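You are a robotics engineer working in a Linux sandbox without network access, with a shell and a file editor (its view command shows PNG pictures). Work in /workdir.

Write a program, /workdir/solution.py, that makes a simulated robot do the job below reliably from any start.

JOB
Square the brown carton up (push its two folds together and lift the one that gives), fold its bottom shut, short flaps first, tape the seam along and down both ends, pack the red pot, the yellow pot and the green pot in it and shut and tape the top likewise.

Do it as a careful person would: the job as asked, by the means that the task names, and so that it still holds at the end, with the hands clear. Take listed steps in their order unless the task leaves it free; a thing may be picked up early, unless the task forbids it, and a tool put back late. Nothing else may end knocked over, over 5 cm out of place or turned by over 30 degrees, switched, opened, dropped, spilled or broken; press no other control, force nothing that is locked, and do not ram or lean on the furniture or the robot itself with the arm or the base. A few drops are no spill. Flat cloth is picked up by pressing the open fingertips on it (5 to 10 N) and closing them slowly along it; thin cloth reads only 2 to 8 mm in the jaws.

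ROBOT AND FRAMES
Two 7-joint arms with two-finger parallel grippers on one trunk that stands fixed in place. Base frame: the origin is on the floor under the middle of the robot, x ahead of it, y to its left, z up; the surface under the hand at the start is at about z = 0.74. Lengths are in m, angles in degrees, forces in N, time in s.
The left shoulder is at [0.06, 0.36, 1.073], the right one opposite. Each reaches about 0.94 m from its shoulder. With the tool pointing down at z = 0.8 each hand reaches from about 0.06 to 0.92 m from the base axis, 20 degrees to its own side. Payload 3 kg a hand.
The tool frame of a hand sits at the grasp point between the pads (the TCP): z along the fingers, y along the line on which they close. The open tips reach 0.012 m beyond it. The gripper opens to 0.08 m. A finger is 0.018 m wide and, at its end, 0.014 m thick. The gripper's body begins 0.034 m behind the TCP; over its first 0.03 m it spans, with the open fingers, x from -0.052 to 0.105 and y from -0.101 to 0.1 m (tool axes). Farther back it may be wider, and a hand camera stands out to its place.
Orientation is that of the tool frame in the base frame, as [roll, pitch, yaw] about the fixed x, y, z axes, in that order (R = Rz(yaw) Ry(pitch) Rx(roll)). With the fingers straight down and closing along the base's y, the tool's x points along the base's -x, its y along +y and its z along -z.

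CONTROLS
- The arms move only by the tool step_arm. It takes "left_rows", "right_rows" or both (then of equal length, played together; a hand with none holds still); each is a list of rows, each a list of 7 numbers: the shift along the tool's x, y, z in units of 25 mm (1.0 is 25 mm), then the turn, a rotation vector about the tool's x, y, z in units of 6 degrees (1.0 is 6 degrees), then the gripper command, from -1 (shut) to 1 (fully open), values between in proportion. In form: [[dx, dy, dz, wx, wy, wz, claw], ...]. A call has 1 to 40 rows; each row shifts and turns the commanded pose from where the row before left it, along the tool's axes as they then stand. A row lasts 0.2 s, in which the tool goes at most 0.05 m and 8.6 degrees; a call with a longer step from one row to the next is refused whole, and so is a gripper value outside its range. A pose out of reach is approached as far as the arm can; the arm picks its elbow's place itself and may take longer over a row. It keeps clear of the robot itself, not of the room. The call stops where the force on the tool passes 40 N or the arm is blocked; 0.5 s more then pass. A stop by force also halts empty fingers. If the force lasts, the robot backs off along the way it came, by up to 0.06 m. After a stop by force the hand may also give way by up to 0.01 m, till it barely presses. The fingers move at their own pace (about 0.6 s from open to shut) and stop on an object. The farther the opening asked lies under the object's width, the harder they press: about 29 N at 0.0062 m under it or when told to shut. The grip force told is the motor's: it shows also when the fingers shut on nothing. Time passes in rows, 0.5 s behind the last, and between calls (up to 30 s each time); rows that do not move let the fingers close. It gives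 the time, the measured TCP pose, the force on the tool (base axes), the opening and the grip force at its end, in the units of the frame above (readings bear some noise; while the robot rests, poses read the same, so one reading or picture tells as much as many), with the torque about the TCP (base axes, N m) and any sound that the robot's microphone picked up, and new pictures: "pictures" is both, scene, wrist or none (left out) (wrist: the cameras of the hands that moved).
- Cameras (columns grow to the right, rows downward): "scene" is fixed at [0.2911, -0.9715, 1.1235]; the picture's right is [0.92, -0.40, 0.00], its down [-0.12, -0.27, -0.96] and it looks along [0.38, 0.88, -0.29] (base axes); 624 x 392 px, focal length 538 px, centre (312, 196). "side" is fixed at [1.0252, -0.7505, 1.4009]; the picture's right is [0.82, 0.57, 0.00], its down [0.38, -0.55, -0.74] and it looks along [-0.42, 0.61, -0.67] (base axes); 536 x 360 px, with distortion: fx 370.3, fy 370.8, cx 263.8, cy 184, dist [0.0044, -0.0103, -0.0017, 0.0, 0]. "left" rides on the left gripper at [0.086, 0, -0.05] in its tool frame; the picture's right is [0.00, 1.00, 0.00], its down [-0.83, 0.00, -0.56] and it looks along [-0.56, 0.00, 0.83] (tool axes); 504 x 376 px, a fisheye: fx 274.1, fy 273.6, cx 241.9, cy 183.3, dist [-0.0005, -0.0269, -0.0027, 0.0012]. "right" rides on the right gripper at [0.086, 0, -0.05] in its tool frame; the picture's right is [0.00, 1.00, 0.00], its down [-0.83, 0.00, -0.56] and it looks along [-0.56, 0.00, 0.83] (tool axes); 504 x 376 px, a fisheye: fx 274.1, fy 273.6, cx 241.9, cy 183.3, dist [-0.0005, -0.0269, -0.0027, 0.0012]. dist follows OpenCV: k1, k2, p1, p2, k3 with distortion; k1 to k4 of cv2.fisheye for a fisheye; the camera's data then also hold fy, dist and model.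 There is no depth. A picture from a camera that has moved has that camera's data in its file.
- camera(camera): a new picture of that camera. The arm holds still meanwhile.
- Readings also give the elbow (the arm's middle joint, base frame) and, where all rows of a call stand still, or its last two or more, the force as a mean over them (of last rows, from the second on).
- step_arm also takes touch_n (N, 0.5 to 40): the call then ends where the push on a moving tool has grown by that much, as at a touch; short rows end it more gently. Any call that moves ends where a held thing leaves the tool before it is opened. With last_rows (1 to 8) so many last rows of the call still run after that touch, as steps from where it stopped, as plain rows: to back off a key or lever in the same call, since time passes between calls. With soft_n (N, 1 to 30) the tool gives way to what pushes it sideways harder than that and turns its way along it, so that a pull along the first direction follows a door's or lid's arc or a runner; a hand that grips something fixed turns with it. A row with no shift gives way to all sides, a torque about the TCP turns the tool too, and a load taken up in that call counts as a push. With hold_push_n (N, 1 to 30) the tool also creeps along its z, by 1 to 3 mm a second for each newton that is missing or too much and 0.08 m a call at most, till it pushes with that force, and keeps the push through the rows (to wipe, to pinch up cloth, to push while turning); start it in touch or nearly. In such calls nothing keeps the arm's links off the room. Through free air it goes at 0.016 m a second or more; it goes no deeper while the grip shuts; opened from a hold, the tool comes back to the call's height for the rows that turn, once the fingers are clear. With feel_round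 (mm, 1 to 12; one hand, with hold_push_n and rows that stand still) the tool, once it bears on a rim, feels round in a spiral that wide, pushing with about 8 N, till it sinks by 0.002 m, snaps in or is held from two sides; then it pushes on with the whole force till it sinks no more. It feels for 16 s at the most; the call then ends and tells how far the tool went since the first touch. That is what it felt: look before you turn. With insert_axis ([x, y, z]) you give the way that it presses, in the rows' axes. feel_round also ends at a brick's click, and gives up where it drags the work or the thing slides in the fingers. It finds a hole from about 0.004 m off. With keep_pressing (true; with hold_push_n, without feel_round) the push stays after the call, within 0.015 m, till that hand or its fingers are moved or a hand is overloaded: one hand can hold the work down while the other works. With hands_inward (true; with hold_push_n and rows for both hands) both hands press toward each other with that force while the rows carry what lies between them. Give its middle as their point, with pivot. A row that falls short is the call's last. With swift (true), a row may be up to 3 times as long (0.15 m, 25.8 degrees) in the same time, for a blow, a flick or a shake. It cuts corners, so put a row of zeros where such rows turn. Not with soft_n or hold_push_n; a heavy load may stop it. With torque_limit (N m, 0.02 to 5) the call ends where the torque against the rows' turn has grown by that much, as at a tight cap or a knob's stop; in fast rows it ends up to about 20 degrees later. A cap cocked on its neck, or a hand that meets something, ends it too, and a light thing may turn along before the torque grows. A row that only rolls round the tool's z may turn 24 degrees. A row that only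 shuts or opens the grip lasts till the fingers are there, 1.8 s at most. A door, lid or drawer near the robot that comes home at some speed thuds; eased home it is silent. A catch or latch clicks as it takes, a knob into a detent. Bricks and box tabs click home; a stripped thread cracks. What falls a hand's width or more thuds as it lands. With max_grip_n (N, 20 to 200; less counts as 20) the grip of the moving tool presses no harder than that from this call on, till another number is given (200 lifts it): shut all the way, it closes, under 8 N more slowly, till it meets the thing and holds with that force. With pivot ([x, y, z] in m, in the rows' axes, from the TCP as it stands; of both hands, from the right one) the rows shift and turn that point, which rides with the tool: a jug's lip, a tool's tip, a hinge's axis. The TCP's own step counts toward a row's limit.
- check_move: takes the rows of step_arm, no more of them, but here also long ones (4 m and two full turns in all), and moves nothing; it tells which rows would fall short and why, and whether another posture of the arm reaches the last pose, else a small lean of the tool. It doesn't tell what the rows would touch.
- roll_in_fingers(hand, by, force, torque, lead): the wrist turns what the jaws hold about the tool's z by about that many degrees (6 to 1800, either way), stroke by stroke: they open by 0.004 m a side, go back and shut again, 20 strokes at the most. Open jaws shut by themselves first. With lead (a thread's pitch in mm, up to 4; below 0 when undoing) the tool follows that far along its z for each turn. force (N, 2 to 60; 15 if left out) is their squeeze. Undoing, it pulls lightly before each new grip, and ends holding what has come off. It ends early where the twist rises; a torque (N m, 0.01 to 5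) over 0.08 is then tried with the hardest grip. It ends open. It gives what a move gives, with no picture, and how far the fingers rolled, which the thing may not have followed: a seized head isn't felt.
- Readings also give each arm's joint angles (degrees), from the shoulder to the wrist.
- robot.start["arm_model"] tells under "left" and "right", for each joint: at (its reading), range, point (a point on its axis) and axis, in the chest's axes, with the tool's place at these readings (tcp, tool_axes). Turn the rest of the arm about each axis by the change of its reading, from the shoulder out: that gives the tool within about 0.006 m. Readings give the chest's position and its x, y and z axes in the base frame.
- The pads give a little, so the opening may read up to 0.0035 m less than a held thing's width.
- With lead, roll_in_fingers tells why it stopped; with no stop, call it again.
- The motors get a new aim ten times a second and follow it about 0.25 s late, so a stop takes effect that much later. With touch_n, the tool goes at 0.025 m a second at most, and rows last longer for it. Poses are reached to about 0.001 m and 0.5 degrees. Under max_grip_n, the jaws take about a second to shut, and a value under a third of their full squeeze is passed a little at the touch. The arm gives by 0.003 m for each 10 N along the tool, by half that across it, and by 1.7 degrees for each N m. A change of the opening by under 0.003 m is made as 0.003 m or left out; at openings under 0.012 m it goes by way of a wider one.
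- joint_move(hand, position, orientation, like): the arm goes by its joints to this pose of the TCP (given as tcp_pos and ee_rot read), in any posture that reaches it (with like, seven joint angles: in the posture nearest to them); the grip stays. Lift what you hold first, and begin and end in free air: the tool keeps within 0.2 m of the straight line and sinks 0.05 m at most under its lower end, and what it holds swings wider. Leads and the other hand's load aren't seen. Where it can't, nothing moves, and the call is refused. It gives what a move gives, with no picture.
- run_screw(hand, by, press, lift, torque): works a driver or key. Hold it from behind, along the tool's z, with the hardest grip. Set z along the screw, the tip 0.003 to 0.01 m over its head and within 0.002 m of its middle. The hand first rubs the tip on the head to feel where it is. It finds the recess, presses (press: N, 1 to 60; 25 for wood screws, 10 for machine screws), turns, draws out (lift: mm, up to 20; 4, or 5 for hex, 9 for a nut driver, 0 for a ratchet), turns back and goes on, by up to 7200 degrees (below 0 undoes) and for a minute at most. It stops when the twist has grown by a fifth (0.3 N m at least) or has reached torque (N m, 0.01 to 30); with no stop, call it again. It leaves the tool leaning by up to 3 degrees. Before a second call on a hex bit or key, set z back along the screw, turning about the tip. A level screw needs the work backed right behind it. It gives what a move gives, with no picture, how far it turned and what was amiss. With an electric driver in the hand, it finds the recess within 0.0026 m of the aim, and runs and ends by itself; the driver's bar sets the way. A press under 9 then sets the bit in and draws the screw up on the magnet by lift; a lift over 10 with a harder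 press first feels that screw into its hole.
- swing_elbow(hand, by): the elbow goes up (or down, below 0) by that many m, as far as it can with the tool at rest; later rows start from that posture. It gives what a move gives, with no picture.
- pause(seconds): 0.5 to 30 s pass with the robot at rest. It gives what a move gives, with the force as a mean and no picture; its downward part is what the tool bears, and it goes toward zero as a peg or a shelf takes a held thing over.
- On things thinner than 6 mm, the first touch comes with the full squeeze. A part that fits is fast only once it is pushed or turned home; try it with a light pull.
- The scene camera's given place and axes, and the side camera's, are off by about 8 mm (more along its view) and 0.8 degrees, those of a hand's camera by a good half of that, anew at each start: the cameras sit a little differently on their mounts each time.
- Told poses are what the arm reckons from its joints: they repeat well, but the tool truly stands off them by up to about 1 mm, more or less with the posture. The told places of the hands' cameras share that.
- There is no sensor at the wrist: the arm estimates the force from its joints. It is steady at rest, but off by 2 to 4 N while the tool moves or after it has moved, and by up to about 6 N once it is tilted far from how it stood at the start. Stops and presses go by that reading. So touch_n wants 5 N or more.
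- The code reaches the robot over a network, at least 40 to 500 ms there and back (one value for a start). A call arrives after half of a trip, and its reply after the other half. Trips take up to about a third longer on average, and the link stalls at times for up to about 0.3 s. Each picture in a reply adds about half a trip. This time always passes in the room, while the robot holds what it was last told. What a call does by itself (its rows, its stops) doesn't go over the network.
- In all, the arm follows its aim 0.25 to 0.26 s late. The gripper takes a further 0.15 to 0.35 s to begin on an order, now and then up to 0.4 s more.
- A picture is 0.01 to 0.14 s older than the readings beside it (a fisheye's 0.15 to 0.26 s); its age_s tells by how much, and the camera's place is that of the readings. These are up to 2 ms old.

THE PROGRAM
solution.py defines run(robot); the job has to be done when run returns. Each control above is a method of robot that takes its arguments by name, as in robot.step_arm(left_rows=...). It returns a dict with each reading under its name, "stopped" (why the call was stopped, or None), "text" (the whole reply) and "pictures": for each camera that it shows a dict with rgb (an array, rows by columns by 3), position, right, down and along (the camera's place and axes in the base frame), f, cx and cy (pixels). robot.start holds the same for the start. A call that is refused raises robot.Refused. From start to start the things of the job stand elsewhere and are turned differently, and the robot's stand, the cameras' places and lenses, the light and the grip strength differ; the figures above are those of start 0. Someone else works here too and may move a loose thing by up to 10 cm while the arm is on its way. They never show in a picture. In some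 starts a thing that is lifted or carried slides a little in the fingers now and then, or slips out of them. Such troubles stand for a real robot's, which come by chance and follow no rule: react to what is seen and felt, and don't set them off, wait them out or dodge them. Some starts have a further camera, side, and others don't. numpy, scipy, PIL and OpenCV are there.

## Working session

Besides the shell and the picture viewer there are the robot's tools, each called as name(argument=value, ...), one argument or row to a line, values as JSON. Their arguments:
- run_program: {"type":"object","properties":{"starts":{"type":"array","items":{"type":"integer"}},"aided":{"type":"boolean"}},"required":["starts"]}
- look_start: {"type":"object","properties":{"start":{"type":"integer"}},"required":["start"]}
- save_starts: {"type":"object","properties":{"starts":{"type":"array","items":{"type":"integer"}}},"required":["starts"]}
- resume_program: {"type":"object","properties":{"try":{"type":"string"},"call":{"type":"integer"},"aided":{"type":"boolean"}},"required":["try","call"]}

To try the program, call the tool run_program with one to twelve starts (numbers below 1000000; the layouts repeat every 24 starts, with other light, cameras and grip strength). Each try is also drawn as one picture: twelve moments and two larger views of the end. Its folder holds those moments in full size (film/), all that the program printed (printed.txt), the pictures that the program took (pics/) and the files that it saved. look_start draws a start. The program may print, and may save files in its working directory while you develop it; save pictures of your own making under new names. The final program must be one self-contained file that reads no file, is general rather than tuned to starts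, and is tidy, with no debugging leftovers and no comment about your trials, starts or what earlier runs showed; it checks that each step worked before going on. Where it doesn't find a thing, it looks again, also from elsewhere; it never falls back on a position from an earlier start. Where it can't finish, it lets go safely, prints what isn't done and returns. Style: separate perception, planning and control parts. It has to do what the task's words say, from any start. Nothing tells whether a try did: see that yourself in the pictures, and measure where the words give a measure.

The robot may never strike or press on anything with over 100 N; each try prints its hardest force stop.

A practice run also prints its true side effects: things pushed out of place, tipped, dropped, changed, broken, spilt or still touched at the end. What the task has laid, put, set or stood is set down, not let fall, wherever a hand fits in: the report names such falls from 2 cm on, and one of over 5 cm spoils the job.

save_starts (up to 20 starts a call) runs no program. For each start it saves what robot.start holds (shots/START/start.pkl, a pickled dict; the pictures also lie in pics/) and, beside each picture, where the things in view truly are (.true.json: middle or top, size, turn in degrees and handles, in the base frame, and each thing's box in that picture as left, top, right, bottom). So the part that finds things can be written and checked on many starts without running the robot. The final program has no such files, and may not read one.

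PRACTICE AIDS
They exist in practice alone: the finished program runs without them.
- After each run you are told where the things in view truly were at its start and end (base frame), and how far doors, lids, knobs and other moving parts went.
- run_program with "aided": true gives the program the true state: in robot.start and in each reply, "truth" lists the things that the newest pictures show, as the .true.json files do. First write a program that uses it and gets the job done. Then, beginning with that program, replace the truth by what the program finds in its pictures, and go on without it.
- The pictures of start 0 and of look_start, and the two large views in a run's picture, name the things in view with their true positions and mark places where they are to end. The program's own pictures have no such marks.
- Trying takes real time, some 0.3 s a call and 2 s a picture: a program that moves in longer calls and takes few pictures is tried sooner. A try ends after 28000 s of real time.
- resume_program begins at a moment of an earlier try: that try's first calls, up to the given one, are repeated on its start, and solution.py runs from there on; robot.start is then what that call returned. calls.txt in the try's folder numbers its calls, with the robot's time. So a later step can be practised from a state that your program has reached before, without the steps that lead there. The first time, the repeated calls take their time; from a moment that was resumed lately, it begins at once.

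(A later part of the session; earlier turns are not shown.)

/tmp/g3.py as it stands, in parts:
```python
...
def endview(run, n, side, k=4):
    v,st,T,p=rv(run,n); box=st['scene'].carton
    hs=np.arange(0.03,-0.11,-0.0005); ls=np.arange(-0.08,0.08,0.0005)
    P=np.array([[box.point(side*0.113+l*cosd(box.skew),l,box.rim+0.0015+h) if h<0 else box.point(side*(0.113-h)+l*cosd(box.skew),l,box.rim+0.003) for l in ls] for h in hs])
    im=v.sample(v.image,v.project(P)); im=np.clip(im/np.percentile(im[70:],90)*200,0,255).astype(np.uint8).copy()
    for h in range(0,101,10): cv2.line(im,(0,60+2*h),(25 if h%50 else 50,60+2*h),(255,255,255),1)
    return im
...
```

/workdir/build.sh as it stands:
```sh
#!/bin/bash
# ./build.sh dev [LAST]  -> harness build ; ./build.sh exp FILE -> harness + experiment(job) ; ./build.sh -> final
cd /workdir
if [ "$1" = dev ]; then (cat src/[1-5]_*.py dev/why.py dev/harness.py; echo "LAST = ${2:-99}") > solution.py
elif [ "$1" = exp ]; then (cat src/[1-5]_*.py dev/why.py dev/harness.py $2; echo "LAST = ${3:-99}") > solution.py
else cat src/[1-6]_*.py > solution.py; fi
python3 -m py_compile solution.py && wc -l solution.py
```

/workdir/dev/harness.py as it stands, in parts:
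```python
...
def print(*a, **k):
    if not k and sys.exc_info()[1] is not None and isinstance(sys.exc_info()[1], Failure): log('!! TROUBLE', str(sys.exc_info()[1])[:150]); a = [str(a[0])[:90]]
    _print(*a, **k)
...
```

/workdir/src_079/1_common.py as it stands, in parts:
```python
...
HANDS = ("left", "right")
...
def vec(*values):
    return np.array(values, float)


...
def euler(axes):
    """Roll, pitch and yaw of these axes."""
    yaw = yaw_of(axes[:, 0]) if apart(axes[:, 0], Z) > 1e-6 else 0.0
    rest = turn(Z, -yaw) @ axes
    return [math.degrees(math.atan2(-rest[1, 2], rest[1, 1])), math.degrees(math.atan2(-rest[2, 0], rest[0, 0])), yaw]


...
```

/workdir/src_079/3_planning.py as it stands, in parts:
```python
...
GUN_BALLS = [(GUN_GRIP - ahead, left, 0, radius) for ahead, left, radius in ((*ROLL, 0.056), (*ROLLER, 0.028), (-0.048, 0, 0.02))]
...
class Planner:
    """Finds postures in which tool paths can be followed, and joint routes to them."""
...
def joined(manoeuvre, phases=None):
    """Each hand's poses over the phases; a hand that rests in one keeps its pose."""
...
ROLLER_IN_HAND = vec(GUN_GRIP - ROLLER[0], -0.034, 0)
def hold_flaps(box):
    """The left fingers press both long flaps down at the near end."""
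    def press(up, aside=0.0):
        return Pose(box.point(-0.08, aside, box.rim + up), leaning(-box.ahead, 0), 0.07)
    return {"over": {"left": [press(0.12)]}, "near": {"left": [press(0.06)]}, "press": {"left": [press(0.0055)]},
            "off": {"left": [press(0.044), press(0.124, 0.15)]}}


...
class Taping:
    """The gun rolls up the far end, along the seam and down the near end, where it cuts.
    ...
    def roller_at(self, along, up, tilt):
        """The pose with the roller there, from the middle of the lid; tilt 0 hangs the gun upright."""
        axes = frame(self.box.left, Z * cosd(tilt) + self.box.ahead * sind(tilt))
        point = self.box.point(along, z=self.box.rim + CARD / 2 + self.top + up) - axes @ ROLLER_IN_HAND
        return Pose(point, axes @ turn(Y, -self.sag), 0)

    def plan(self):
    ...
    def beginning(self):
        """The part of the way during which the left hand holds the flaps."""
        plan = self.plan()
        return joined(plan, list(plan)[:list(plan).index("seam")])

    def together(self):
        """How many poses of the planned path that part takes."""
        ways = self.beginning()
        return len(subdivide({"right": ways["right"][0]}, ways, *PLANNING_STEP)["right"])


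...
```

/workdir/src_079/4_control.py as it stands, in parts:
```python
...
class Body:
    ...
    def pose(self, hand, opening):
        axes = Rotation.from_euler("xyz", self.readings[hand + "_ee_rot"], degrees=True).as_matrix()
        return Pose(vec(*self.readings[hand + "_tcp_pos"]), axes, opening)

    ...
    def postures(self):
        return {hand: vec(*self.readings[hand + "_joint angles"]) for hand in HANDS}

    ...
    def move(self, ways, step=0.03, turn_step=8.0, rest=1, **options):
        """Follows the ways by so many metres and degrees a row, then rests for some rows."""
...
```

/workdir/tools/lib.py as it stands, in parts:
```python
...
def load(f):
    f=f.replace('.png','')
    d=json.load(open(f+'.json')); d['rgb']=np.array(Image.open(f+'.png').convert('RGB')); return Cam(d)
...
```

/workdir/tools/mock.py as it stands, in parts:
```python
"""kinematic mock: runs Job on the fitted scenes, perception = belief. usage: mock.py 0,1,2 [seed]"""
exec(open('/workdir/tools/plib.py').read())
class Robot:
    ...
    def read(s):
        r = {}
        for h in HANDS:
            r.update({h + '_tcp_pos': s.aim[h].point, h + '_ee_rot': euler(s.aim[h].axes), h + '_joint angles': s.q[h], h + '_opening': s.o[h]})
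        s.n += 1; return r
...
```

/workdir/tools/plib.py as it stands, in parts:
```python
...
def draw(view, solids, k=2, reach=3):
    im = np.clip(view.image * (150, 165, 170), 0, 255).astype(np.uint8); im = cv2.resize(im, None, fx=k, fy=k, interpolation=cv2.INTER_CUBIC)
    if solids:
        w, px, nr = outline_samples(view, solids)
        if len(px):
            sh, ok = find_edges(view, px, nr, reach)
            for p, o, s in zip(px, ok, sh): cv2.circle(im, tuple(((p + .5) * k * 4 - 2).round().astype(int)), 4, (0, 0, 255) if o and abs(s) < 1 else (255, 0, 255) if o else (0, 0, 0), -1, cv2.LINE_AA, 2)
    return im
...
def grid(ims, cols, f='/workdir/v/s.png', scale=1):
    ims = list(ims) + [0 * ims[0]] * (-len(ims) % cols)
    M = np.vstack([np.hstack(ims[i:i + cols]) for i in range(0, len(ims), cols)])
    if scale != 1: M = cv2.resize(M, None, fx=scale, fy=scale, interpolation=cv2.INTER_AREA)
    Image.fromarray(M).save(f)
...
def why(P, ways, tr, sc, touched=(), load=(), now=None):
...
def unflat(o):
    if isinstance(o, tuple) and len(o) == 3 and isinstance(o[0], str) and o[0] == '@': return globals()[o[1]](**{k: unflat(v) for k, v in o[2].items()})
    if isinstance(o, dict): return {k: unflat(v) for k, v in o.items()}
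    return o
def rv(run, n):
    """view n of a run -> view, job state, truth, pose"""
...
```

```bash
cd /workdir && cat > /tmp/t1.py <<'EOF'
exec(open('/workdir/tools/plib.py').read())
for s, call in ((41,207),(27,None),(34,None)):
    d='/workdir/runs/079_start%d'%s
    k,n,clock,pos,st,start = pickle.load(open(d+'/state07.pkl','rb')); st=unflat(st)
    sc=st['scene']; P=Planner(start)
    sc.carton=replace(sc.carton,long_flaps=(90,90)); sc.gun=None
    print(s, sc.carton, sc.room)
    hold=joined(hold_flaps(sc.carton),['over','near','press'])
    now={'left':vec(38,21,1,111,-1,47,17),'right':vec(-20,46,-4,64,0,70,0)}
    _,tr=P.postures(hold,now,sc,['carton']); now['left']=tr['left'][-1]
    for tilt in (45,40,35,30,25,20,10,0):
        t=Taping(sc.carton,tilt); o=[]
        for ways in (t.beginning(), joined(t.plan())):
            s_,tr=P.postures(ways,now,sc,['carton'],GUN_BALLS,t.together()); o.append('%.2f %s'%(s_, why(P,ways,tr,sc,['carton'],GUN_BALLS,now) if tr else ''))
        print('  ',tilt,*o)
EOF
OMP_NUM_THREADS=1 python3 /tmp/t1.py
```

```text
41 Box(x=np.float64(0.5642307521588296), y=np.float64(-0.05535955555727633), yaw=np.float64(-22.835692872377102), skew=np.float64(89.63347312844337), closed_below=False, long_flaps=(90, 90), short_flaps=(np.float64(92.0), np.float64(92.0))) Room(edge=np.float64(0.4300000000000002), left=np.float64(0.4349999999999652), right=np.float64(-0.8950000000000065), leaflet=Thing(x=np.float64(0.8373665163229947), y=np.float64(-0.1940510876351616), yaw=np.float64(-10.347472921958762)))
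   45 0.76 [ /21] -0.01 [r j5 m2@31, r mob0.034@20, arms -0.070 /47]
   40 0.76 [ /20] -0.01 [r j5 m2@30, r mob0.033@19, arms -0.070 /46]
   35 0.76 [ /20] -0.01 [r j5 m2@30, r mob0.032@19, arms -0.070 /46]
   30 0.76 [ /19] -0.01 [r j5 m2@29, r mob0.031@18, arms -0.070 /45]
   25 0.76 [ /18] -0.01 [r j5 m2@28, r mob0.030@17, arms -0.070 /44]
   20 0.76 [ /17] -0.01 [r j5 m2@27, r mob0.029@16, arms -0.070 /43]
   10 0.76 [ /16] -0.01 [r j5 m2@26, r mob0.027@15, arms -0.070 /42]
   0 0.76 [ /15] -0.02 [r j5 m2@25, r mob0.026@14, arms -0.070 /41]
27 Box(x=np.float64(0.5673730038517798), y=np.float64(-0.0564963278394317), yaw=np.float64(-22.903038139373503), skew=np.float64(89.74910000689435), closed_below=False, long_flaps=(90, 90), short_flaps=(np.float64(92.0), np.float64(92.0))) Room(edge=np.float64(0.3300000000000001), left=np.float64(0.4349999999999652), right=np.float64(-0.9000000000000064), leaflet=Thing(x=np.float64(0.8003594191413658), y=np.float64(-0.25635115045361984), yaw=np.float64(-6.408205425197815)))
   45 -1.83 [r hand8-fixed -0.018@6 /21] -1.83 [r j5 m2@31, r mob0.034@20, r hand8-fixed -0.018@6, arms -0.070 /47]
   40 -0.85 [r hand8-fixed -0.008@6 /20] -0.85 [r j5 m2@30, r mob0.034@19, r hand8-fixed -0.008@6, arms -0.070 /46]
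   35 0.26 [r hand8-fixed 0.003@6 /20] 0.01 [r j5 m2@30, r mob0.033@19, r hand8-fixed 0.003@6, arms -0.070 /46]
   30 0.76 [ /19] 0.01 [r j5 m2@29, r mob0.032@18, arms -0.070 /45]
   25 0.76 [ /18] 0.01 [r j5 m2@28, r mob0.031@17, arms -0.070 /44]
   20 0.76 [ /17] 0.01 [r j5 m2@27, r mob0.030@16, arms -0.070 /43]
   10 0.76 [ /16] 0.01 [r j5 m2@26, r mob0.029@15, arms -0.070 /42]
   0 0.76 [ /15] 0.01 [r j5 m2@25, r mob0.028@14, arms -0.070 /41]
34 Box(x=np.float64(0.5634072925382386), y=np.float64(-0.057048625800907964), yaw=np.float64(-23.08379768887739), skew=np.float64(89.60795298269464), closed_below=False, long_flaps=(90, 90), short_flaps=(np.float64(92.0), np.float64(92.0))) Room(edge=np.float64(0.48000000000000026), left=np.float64(0.38499999999996626), right=np.float64(-0.9500000000000053), leaflet=Thing(x=np.float64(0.8646951297396815), y=np.float64(-0.27144287893694696), yaw=np.float64(13.824219395726258)))
   45 0.76 [ /21] -0.04 [r j5 m1@31, arms -0.070 /47]
   40 0.76 [ /20] -0.04 [r j5 m1@30, r mob0.035@19, arms -0.070 /46]
   35 0.76 [ /20] -0.04 [r j5 m1@30, r mob0.033@19, arms -0.070 /46]
   30 0.76 [ /19] -0.04 [r j5 m1@29, r mob0.033@18, arms -0.070 /45]
   25 0.76 [ /18] -0.04 [r j5 m1@28, r mob0.032@17, arms -0.070 /44]
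   20 0.76 [ /17] -0.04 [r j5 m1@27, r mob0.030@16, arms -0.070 /43]
   10 0.76 [ /16] -0.04 [r j5 m1@26, r mob0.028@15, arms -0.070 /42]
   0 0.76 [ /15] -0.04 [r j5 m1@25, r mob0.026@14, arms -0.070 /41]
```

```bash
cd /workdir && cat > dev/x6.py <<'EOF'
FORCE = '079_start39/state07'
FROM = '079_start39'
def experiment(job):
    b = job.body
    b.aim = {h: b.pose(h, 0) for h in HANDS}
    job.held = {'right': 'gun'}
    box = replace(job.scene.carton, long_flaps=(90, 90))
    t = Taping(box, 45, 0.33)
    b.aim['right'] = t.plan()['ready']['right'][-1]
    def at(out, up): return t.roller_at(t.REACH + out, up, 45)
    for up, step in ((-0.056, 0.004), (-0.053, 0.004), (-0.05, 0.001), (-0.047, 0.001), (-0.044, 0.001), (-0.05, 0.004), (-0.044, 0.004)):
        b.move({'right': [at(0.008, up)]}, 0.01)
        b.sounds = ''; o = []
        if step < 0.002: b.move({'right': [at(0.004, up)]}, 0.002)
        for out in (0.001, -0.001, -0.003, -0.005) if step < 0.002 else (-0.003, -0.005):
            b.move({'right': [at(out, up)]}, step)
            lag = b.lag('right', ROLLER_IN_HAND)
            o.append('%.0f:%.1f/z%.1f%s' % (out * 1000, -lag @ box.ahead * 1000, lag[2] * 1000, ' RIP' if 'rip' in b.sounds else ''))
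            if 'rip' in b.sounds: break
        print(up, step, *o)
        if 'rip' in b.sounds: break
        b.move({'right': [at(0.008, up)]}, 0.01)
EOF
./build.sh exp dev/x6.py && sed -n 247,252p runs/079_start39/calls.txt | cut -c1-150
```

```text
2195 solution.py
247 384.2 s step_arm
248 384.4 s camera
249 387.6 s step_arm
250 389.0 s step_arm
251 390.1 s step_arm
252 391.1 s step_arm
```

resume_program(
  try="079_start39",
  call=249,
  aided=true,
)

```text
start 39: the program ran to its end; ended at 411 s after 20 calls; force stops 0; side effects: mail carton back bottom is still touched; mail carton front bottom is still touched; mail gun is still touched; picture: runs/080_start39/film.png
truly, at the start (base frame, m): brown carton middle [0.678, -0.224, 0.742], turned -94.0 degrees; red pot middle [0.579, 0.12, 0.76], turned 61.0 degrees; brown carton inside top [0.634, -0.22, 0.818], turned -94.0 degrees; yellow pot middle [0.673, -0.028, 0.76], turned 68.0 degrees; green pot middle [0.666, 0.137, 0.76], turned 19.0 degrees; brown carton left bottom flap middle [0.596, -0.182, 0.748], turned to 0.0 degrees (shut 90.0, open 0.0); brown carton front bottom flap middle [0.59, -0.217, 0.742], turned to 0.0 degrees (shut 90.0, open 0.0); brown carton back bottom flap middle [0.578, -0.366, 0.751], turned to 0.0 degrees (shut 90.0, open 0.0); brown carton left wall middle [0.681, -0.189, 0.748], turned to 2.0 degrees (shut 90.0, open 0.0); brown carton right bottom flap middle [0.579, -0.402, 0.744], turned to -0.0 degrees (shut 90.0, open 0.0); brown carton back wall middle [0.667, -0.373, 0.751], turned to 178.0 degrees (shut 90.0, open 0.0); brown carton right wall middle [0.664, -0.409, 0.744], turned to 2.0 degrees (shut 90.0, open 0.0); brown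 carton left top flap middle [0.766, -0.195, 0.748], turned to 0.0 degrees (shut 90.0, open 0.0); brown carton front top flap middle [0.767, -0.231, 0.742], turned to 0.0 degrees (shut 90.0, open 0.0); brown carton back top flap middle [0.755, -0.38, 0.751], turned to 0.0 degrees (shut 90.0, open 0.0); brown carton right top flap middle [0.749, -0.415, 0.744], turned to -0.0 degrees (shut 90.0, open 0.0)
truly, at the end (base frame, m): brown carton middle [0.645, 0.012, 0.866], turned 157.0 degrees; red pot middle [0.585, 0.21, 0.76], turned 61.0 degrees; brown carton inside top [0.616, -0.058, 0.911], turned 157.0 degrees; yellow pot middle [0.869, 0.105, 0.76], turned 23.0 degrees; green pot middle [0.781, 0.149, 0.76], turned 19.0 degrees; brown carton right bottom flap middle [0.547, -0.03, 0.913], turned to 90.0 degrees (shut 90.0, open 0.0); red tape gun middle [0.855, -0.158, 0.933], turned 157.0 degrees; brown carton right wall middle [0.512, -0.015, 0.866], turned to 89.6 degrees (shut 90.0, open 0.0); brown carton back bottom flap middle [0.6, -0.094, 0.917], turned to 90.3 degrees (shut 90.0, open 0.0); brown carton front bottom flap middle [0.631, -0.023, 0.917], turned to 90.3 degrees (shut 90.0, open 0.0); brown carton back wall middle [0.586, -0.129, 0.866], turned to 90.4 degrees (shut 90.0, open 0.0); brown carton right top flap middle [0.512, -0.015, 0.781], turned to -0.0 degrees (shut 90.0, open 0.0); brown carton left bottom flap middle [0.684, -0.086, 0.913], turned to 90.0 degrees (shut 90.0, open 0.0); brown carton left wall middle [0.719, -0.101, 0.866], turned to 89.6 degrees (shut 90.0, open 0.0); brown carton back top flap middle [0.586, -0.128, 0.778], turned to 1.3 degrees (shut 90.0, open 0.0); brown carton front top flap middle [0.645,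 0.012, 0.778], turned to 0.9 degrees (shut 90.0, open 0.0)
truly, parts that move: brown carton left bottom flap turns from 90 (shut) to 0 (open) degrees: 0 at the start, 0 to 161.7 on the way, 90 at the end; brown carton front bottom flap turns from 90 (shut) to 0 (open) degrees: 0 at the start, -4.7 to 90.3 on the way, 90.3 at the end; brown carton back bottom flap turns from 90 (shut) to 0 (open) degrees: 0 at the start, -4.8 to 90.3 on the way, 90.3 at the end; brown carton left wall turns from 90 (shut) to 0 (open) degrees: 2 at the start, 2 to 135 on the way, 89.6 at the end; brown carton right bottom flap turns from 90 (shut) to 0 (open) degrees: -0 at the start, -0 to 160.3 on the way, 90 at the end; brown carton back wall turns from 90 (shut) to 0 (open) degrees: 178 at the start, 45 to 178 on the way, 90.4 at the end; brown carton right wall turns from 90 (shut) to 0 (open) degrees: 2 at the start, 2 to 135 on the way, 89.6 at the end; brown carton left top flap turns from 90 (shut) to 0 (open) degrees: 0 at the start, 0 to 0 on the way, 0 at the end
-0.056 0.004 -3:4.0/z1.7 -5:4.8/z2.2
-0.053 0.004 -3:4.0/z2.1 -5:4.8/z2.6
-0.05 0.001 1:0.4/z-0.3 -1:2.2/z0.9 -3:4.3/z1.8 -5:5.0/z1.7
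-0.047 0.001 1:0.6/z0.7 -1:2.3/z1.2 -3:4.2/z2.6 RIP
```

```bash
cd /workdir && cut -c1-140 runs/080_start39/log.txt; ls runs/080_start39/film
```

```text
 #223 387s  r lag[0.1 -0.2 0.2] F[-2 0 -4] o21.8 roller[-0.3 -0.7  0.4]  
 #224 389s  r lag[-1.2 2.5 -1.0] F[5 -0 -5] o22.1 roller[-3.5  2.   1.7]  
 #225 390s  r lag[-1.9 2.6 -0.8] F[6 -1 -5] o22.1 roller[-4.2  2.3  2.2]  
 #226 391s  r lag[0.4 -0.1 -0.1] F[-1 0 -5] o22.1 roller[-0.  -0.6  0.1]  
 #227 392s  r lag[0.8 -0.0 0.3] F[-2 1 -5] o22.1 roller[ 0.4 -0.5  0.5]  
 #228 394s  r lag[-1.6 2.0 -0.4] F[4 -2 -5] o22.1 roller[-3.7  1.5  2.1]  
 #229 395s  r lag[-2.0 2.8 -0.1] F[5 -1 -5] o22.3 roller[-4.1  2.5  2.6]  
 #230 396s  r lag[0.4 0.2 -0.3] F[-1 0 -5] o22.1 roller[-0.  -0.3 -0.1]  
 #231 397s  r lag[0.8 0.2 0.1] F[-2 0 -6] o22.1 roller[ 0.4 -0.3  0.3]  
 #232 398s  r lag[-0.5 0.2 -0.4] F[-1 0 -5] o22.1 roller[-0.9 -0.2 -0.2]  
 #233 400s  r lag[-0.2 0.2 -0.5] F[-0 -0 -4] o22.1 roller[-0.6 -0.3 -0.3]  
 #234 401s  r lag[-0.7 1.0 -0.8] F[3 -0 -5] o22.1 roller[-2.2  0.6  0.9]  
 #235 402s  r lag[-1.9 2.1 -0.7] F[5 -1 -5] o22.1 roller[-4.   1.5  1.8]  
 #236 404s  r lag[-2.0 2.9 -1.3] F[6 -2 -5] o22.3 roller[-4.3  2.6  1.7]  
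 #237 405s  r lag[0.8 0.1 0.4] F[-1 -0 -5] o22.1 roller[ 0.4 -0.4  0.6]  
 #238 406s  r lag[-0.5 0.1 -0.0] F[-2 2 -5] o22.1 roller[-0.9 -0.4  0.2]  
 #239 407s  r lag[-0.2 0.2 -0.6] F[0 1 -5] o22.1 roller[-0.6 -0.2 -0.4]  
 #240 409s  r lag[-0.3 -0.0 0.2] F[-0 0 -4] o22.1 roller[-0.8 -0.4  0.7]  
 #241 410s  r lag[-1.0 1.1 -0.3] F[2 0 -5] o22.1 roller[-2.2  0.8  1.2]  
 #242 411s  r lag[-1.5 2.4 -0.1] F[5 -1 -4] o22.1 roller[-3.7  2.1  2.6] rip 
00_0s.png
01_25s.png
02_47s.png
03_71s.png
04_89s.png
05_115s.png
06_139s.png
07_181s.png
08_222s.png
09_284s.png
10_332s.png
11_411s.png
```

View /workdir/runs/080_start39/film.png

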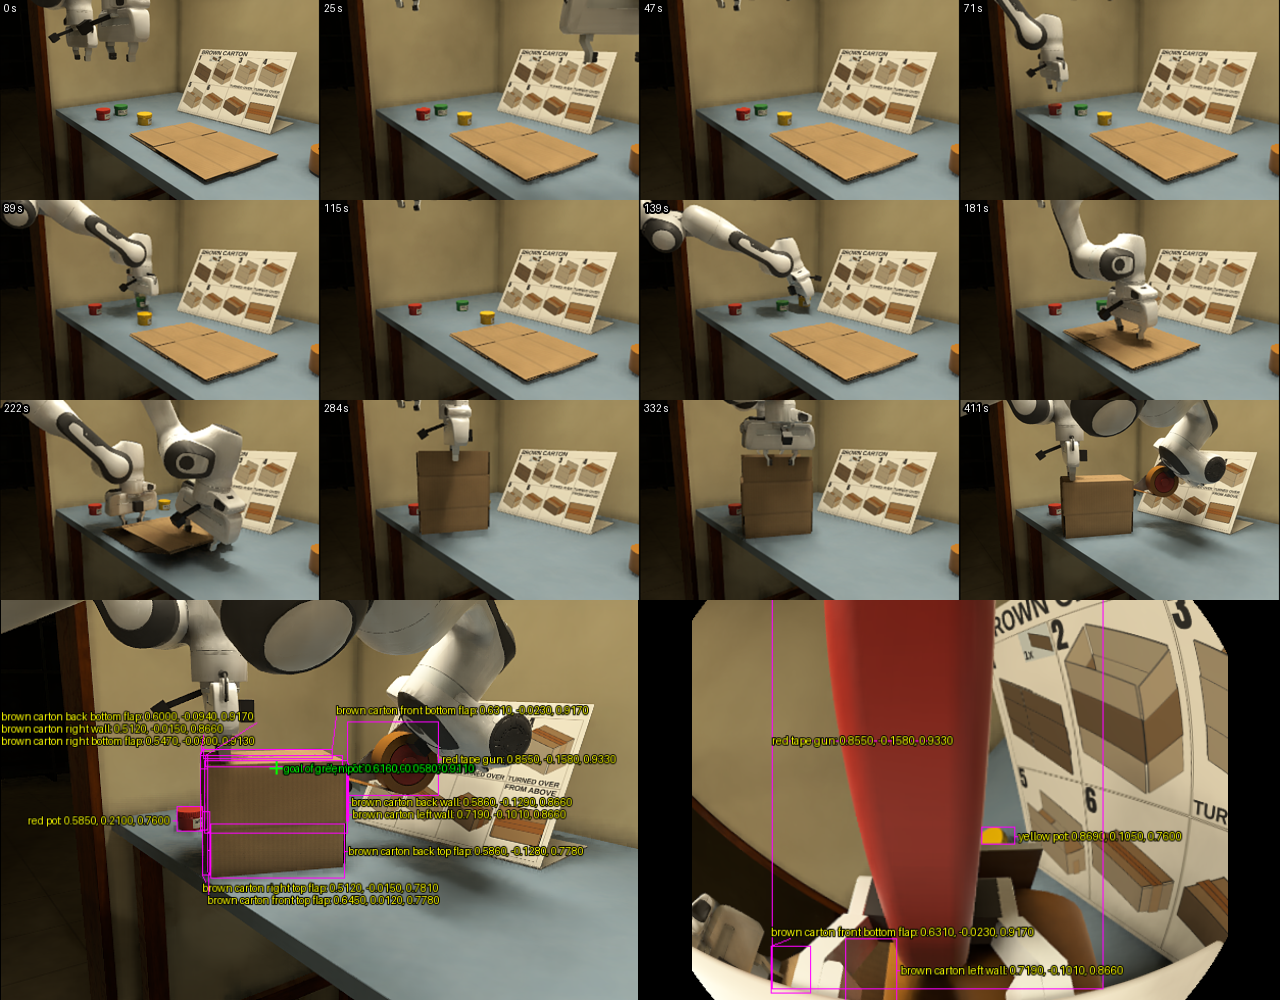

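```bash
cd /workdir && sed -n 255,340p src/2_perception.py; cat /tmp/g3.py; grep -n "taped" runs/079_start35/log.txt runs/079_start34/log.txt runs/079_start39/log.txt| cut -c1-150
```

```text
def find_gun(views, room):
    """The tape gun, if it lies on the table."""
    top = GUN_MIDDLE + 0.0255
    handle = np.array([(ahead, 0, GUN_MIDDLE + 0.012) for ahead in np.linspace(-0.05, 0.05, 5)])
    hub = vec(*ROLL, 0)
    roll = search(views, [("orange", circle(0, 0, top, 0.044), 1), ("red", circle(0, 0, top, 0.022), 1)],
                  room.region(0.03), 0.008, [0])
    middle = search(views, [("red", handle - hub, 1)], ((roll.x, roll.x), (roll.y, roll.y)), 1, np.arange(-180, 180, 2))
    start = vec(*middle.point(-hub[0], -hub[1])[:2], middle.yaw)
    values, agreement = fit_outline(lambda v: lying_gun_solids(Thing(*v)), start, vec(0.01, 0.01, 4), views, (10, 5, 3, 3))
    gun = Thing(*values)
    return gun if agreement > 0.55 and overlap(views, lying_gun_solids(gun), ["red", "orange"], room) > 0.75 else None


def find_carton(views, guesses, room, spread=0.14, turns=30, least=0.85):
    """The carton in the best fitting of the guessed shapes, at the guessed place or near it."""
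    def searched(guess):
        shares = np.random.default_rng(0).uniform(0.03, 0.97, (10, 3))
        inner = np.vstack([s.corners[0] + shares @ (s.corners[[1, 3, 4]] - s.corners[0]) for s in guess.solids()])
        place = search(views, [("card", (inner - guess.point(z=0)) @ turn(Z, guess.yaw), 1)],
                       [(c - spread, c + spread) for c in (guess.x, guess.y)],
                       0.014, guess.yaw + np.arange(-turns, turns + 1, 7.5))
        return replace(guess, x=place.x, y=place.y, yaw=place.yaw)

    best, best_worth = None, 0.0
    for start in itertools.chain(guesses, map(searched, guesses)):
        values, agreement = fit_outline(lambda v: start.changed(v).solids(), *start.freedom(), views, (20, 12, 6, 4, 3, 3))
        found = start.changed(values)
        quality = overlap(views, found.solids(), ["card", "orange"], room)
        if quality > least and agreement > least - 0.45 and quality + 0.2 * agreement > best_worth:
            best, best_worth = found, quality + 0.2 * agreement
        if best_worth > 1.12:
            break
    return best


def calibrate(views, scene, mounts):
    """Learns the cameras' mounts from all that lies on the table, and sharpens its places."""
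    colours = list(scene.pots)

    def things(v):
        pots = {colour: Thing(*v[6 + 2 * i:8 + 2 * i]) for i, colour in enumerate(colours)}
        return replace(scene, carton=Tube(*v[:3]), gun=Thing(*v[3:6]), pots=pots)

    start = np.concatenate([pose_of(scene.carton), pose_of(scene.gun)]
                           + [pose_of(scene.pots[colour])[:2] for colour in colours])
    slack = vec(*[0.02, 0.02, 5] * 2, *[0.02, 0.02] * len(colours))
    values, agreement = fit_outline(lambda v: things(v).solids(), start, slack, views, (16, 10, 6, 4, 3, 3), mounts)
    return things(values), agreement


def handle_width(view):
    """How wide the held gun's handle looks, in pixels: it changes much if the gun tilts in the fingers."""
    return np.median(view.masks["red"][60:180].sum(axis=1))


def taped(views, box, points, normal):
    """The share of these points on the box at which a view shows a band that is more orange than the card."""
    across = np.linspace(-0.008, 0.008, 9)[:, None] * box.left
    seen = np.zeros(len(points), bool)
    for view in views:
        if unit(view.eye - points.mean(axis=0)) @ normal > 0.25:
            patches = [view.sample(view.image, view.project(points[:, None] + side * box.left + across)).mean(axis=1)
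                       for side in (0, -0.05, 0.05)]
            middle, *sides = (np.log((patch[:, 0] + 0.01) / (patch[:, 1] + 0.01)) for patch in patches)
            seen |= middle > np.maximum(*sides) + 0.055
    return seen.mean()


def seam_is_taped(views, box):
    points = np.array([box.point(along, z=box.rim + CARD) for along in np.linspace(-0.095, 0.095, 12)])
    return min(box.long_flaps) > 78 and taped(views, box, points, Z) > 0.9


def end_is_taped(views, box, side):
    points = np.array([box.point(side * (LENGTH / 2 + CARD), z=box.rim - down) for down in (0.018, 0.026, 0.034)])
    return taped(views, box, points, side * box.ahead) > 0.9


def pot_in_box(views, colour, box):
    """Whether the views show that colour inside the box."""
    inside = np.array([box.point(along, left, TABLE + POT_HEIGHT) for along in np.linspace(-0.1, 0.1, 41)
                       for left in np.linspace(-0.07, 0.07, 29)])
    return any(view.shows(colour, inside).sum() > 25 for view in views)
exec(open('/workdir/tools/plib.py').read())
def endview(run, n, side, k=4):
    v,st,T,p=rv(run,n); box=st['scene'].carton
    hs=np.arange(0.03,-0.11,-0.0005); ls=np.arange(-0.08,0.08,0.0005)
    P=np.array([[box.point(side*0.113+l*cosd(box.skew),l,box.rim+0.0015+h) if h<0 else box.point(side*(0.113-h)+l*cosd(box.skew),l,box.rim+0.003) for l in ls] for h in hs])
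    im=v.sample(v.image,v.project(P)); im=np.clip(im/np.percentile(im[70:],90)*200,0,255).astype(np.uint8).copy()
    for h in range(0,101,10): cv2.line(im,(0,60+2*h),(25 if h%50 else 50,60+2*h),(255,255,255),1)
    return im
if __name__=='__main__':
    n=max(int(g[-7:-4]) for g in glob.glob('/workdir/runs/073*/view*.pkl'))
    grid([endview(73,n,1),endview((65,41),418,1),endview((65,41),413,-1)],3)
runs/079_start35/log.txt:149: #268 cam l #269 cam r    taped 1.00
runs/079_start35/log.txt:150: #272 cam l #277 cam r    taped 1.00
runs/079_start35/log.txt:151:    taped 1.00
runs/079_start35/log.txt:248: #467 cam l #468 cam r    taped 1.00
runs/079_start35/log.txt:249: #471 cam l #476 cam r    taped 1.00
runs/079_start35/log.txt:250:    taped 1.00
runs/079_start34/log.txt:150: #270 cam l #271 cam r    taped 1.00
runs/079_start34/log.txt:151: #274 cam l #279 cam r    taped 1.00
runs/079_start34/log.txt:152:    taped 1.00
runs/079_start34/log.txt:258: #478 cam l #479 cam r    taped 1.00
runs/079_start34/log.txt:259: #482 cam l #487 cam r    taped 1.00
runs/079_start34/log.txt:260:    taped 1.00
runs/079_start39/log.txt:150: #285 cam l #286 cam r    taped 0.00
runs/079_start39/log.txt:191: #345 cam l #346 cam r    taped 1.00
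runs/079_start39/log.txt:192: #349 cam l #354 cam r    taped 1.00
runs/079_start39/log.txt:193:    taped 1.00
runs/079_start39/log.txt:300: #563 cam l #564 cam r    taped 1.00
runs/079_start39/log.txt:301: #567 cam l #572 cam r    taped 1.00
runs/079_start39/log.txt:302:    taped 1.00
```

```bash
cd /workdir && cp /tmp/g3.py tools/endview.py && cat > /tmp/t2.py <<'EOF'
__name__='x'
exec(open('/workdir/tools/endview.py').read())
ims=[]
for s,calls in ((35,(272,277,471,476)),(34,(274,279,482,487)),(39,(349,354,567,572))):
    for c,side in zip(calls,(-1,1,-1,1)): ims.append(endview((79,s),c,side))
grid(ims,4)
EOF
python3 /tmp/t2.py
```

```text
(no output)
```

View /workdir/v/s.png

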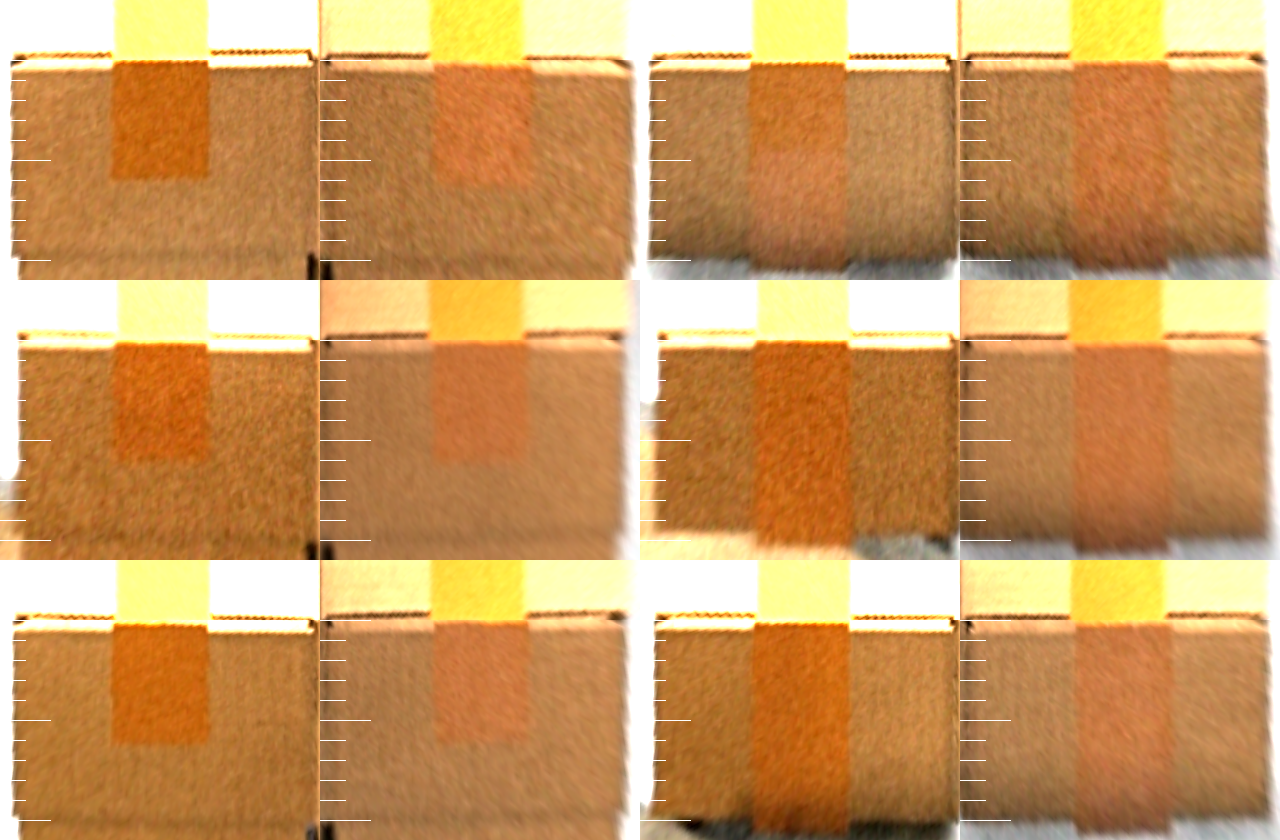

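```bash
cd /workdir && grep -v "low score" runs/079_start35/log.txt | sed -n 36,62p | cut -c1-170; grep -c "" runs/079_start35/calls.txt; grep -h "TROUBLE" runs/0[67]*/log.txt | cut -c1-110 | sort | uniq -c | sort -rn | head -20
```

```text
 #68 cam l #69 cam r ov0.72    find_pot yellow T(0.5498 0.2948 0.0) | [0.549, 0.295, 0.76]
 #70 cam l #71 cam r ov0.84    find_pot green T(0.7916 0.2057 0.0) | [0.79, 0.205, 0.76]
 #74 cam l ov0.97    find_pot red T(0.4979 0.0833 0.0) | [0.498, 0.083, 0.76]
  #75 FAIL step_arm a move was cut short: stopped in row 8 (left hand): the force on the tool changed by as much as was asked; the commanded pose now 
!! TROUBLE a move was cut short: stopped in row 8 (left hand): the force on the tool changed by as much as was asked; the commanded pose now lies on the row's li
 #76 101s grip(hand, pose.opening) l lag[0.0 0.1 0.0] F[-0 1 2] o80.0   G0
 #77 105s {hand: [back, shifted(back, np.clip(1.0 l lag[0.2 0.5 -0.5] F[-1 1 1] o80.0   
 #80 cam l #81 cam r ov0.98    find_carton T(0.5932 -0.1243 -93.3 2.1) | front [0.591, -0.124, 0.742] yaw -93.0 tilt 0 
 #82 cam l #83 cam r ov0.89    find_pot red T(0.5265 0.1448 0.0) | [0.525, 0.145, 0.76]
 #84 cam l #85 cam r ov0.73    find_pot yellow T(0.5504 0.2954 0.0) | [0.549, 0.295, 0.76]
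 #86 cam l #87 cam r ov0.83    find_pot green T(0.7914 0.2056 0.0) | [0.79, 0.205, 0.76]
 #88 cam l #89 cam r ov0.90    find_pot red T(0.5266 0.1450 0.0) | [0.525, 0.145, 0.76]
 #90 cam l #91 cam r ov0.72    find_pot yellow T(0.5500 0.2950 0.0) | [0.549, 0.295, 0.76]
 #92 cam l #93 cam r ov0.84    find_pot green T(0.7914 0.2055 0.0) | [0.79, 0.205, 0.76]
 #96 cam l ov0.97    find_pot red T(0.5248 0.1454 0.0) | [0.525, 0.145, 0.76]
 #97 118s creep(plan["grip"]) l lag[0.8 -0.2 -0.1] F[0 -0 2] o74.0   
 #98 cam l ov0.98 #99 120s grip(hand, 0) l lag[0.7 -0.2 -0.3] F[0 -0 2] o54.1   G41
 #100 122s ["lift"], 0.025) l lag[-0.1 -0.1 0.2] F[0 -0 0] o54.1   
 #101 123s ["carry"], 0.025) l lag[0.4 -0.5 0.2] F[0 0 1] o54.1   
 #102 124s ["lower"], 0.015) l lag[0.4 -0.2 0.3] F[0 0 1] o54.1   
 #103 126s settle(plan["set"]) l lag[0.0 0.2 -0.5] F[0 0 1] o54.1   
 #104 128s grip(hand, plan["off"][hand][0].opening) l lag[-0.1 0.2 -0.4] F[-0 0 2] o68.3   G0
 #105 130s ["off"], 0.02) l lag[0.6 -0.5 0.4] F[1 0 -1] o68.3   
 #108 cam l #109 cam r ov0.72    find_pot red T(0.4772 0.2468 0.0) | [0.476, 0.25, 0.76]
 #110 cam l #111 cam r ov0.72    find_pot yellow T(0.5501 0.2939 0.0) | [0.549, 0.295, 0.76]
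 #112 cam l #113 cam r ov0.81    find_pot green T(0.7913 0.2058 0.0) | [0.79, 0.205, 0.76]
== 2 lay the carton ready call 113
478
     24 !! TROUBLE the robot refused a move: it found no way there; nothing moved
     11 !! TROUBLE the tape does not run along the seam and down both ends
      9 !! TROUBLE the arms cannot reach it
      5 !! TROUBLE the tape gun has slid in the fingers
      5 !! TROUBLE the roller does not meet the carton
      4 !! TROUBLE the tape does not stick
      4 !! TROUBLE the carton is not to be seen
      4 !! TROUBLE a move was cut short: stopped in row 5 (left hand): the held thing left the tool; the commanded pos
      2 !! TROUBLE the yellow pot has moved
      2 !! TROUBLE the tape gun is not to be seen
      2 !! TROUBLE a move was cut short: stopped in row 8 (left hand): the force on the tool passed its limit at 40 N 
      2 !! TROUBLE a move was cut short: stopped in row 4 (right hand): the held thing left the tool; the commanded po
      1 !! TROUBLE the red pot has moved
      1 !! TROUBLE the green pot has moved
      1 !! TROUBLE a move was cut short: stopped in row 9 (right hand): the held thing left the tool; the commanded po
      1 !! TROUBLE a move was cut short: stopped in row 8 (left hand): the held thing left the tool; the commanded pos
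      1 !! TROUBLE a move was cut short: stopped in row 8 (left hand): the force on the tool changed by as much as was
      1 !! TROUBLE a move was cut short: stopped in row 7 (right hand): the held thing left the tool; the commanded po
      1 !! TROUBLE a move was cut short: stopped in row 3 (left hand): the held thing left the tool; the commanded pos
      1 !! TROUBLE a move was cut short: stopped in row 18 (right hand): the force on the tool passed its limit at 40 
```

```bash
cd /workdir && cat > /tmp/t3.py <<'EOF'
exec(open('/workdir/tools/plib.py').read())
v,st,T,p=rv((79,35),74); print(p, euler(p.axes)); print({k:(t['centre'],t.get('size')) for k,t in T.items() if 'flap' not in k and 'wall' not in k}); print(st['scene'].room)
grid([draw(v,[],1)],1)
EOF
python3 /tmp/t3.py
```

```text
Pose(point=array([0.4996, 0.0825, 0.8518]), axes=array([[-1., -0.,  0.],
       [-0.,  1., -0.],
       [ 0., -0., -1.]]), opening=0) [-180.0, -0.0, -180.0]Traceback (most recent call last):
  File "/tmp/t3.py", line 2, in <module>
    v,st,T,p=rv((79,35),74); print(p, euler(p.axes)); print({k:(t['centre'],t.get('size')) for k,t in T.items() if 'flap' not in k and 'wall' not in k}); print(st['scene'].room)
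                                                                ~^^^^^^^^^^
KeyError: 'centre'
```

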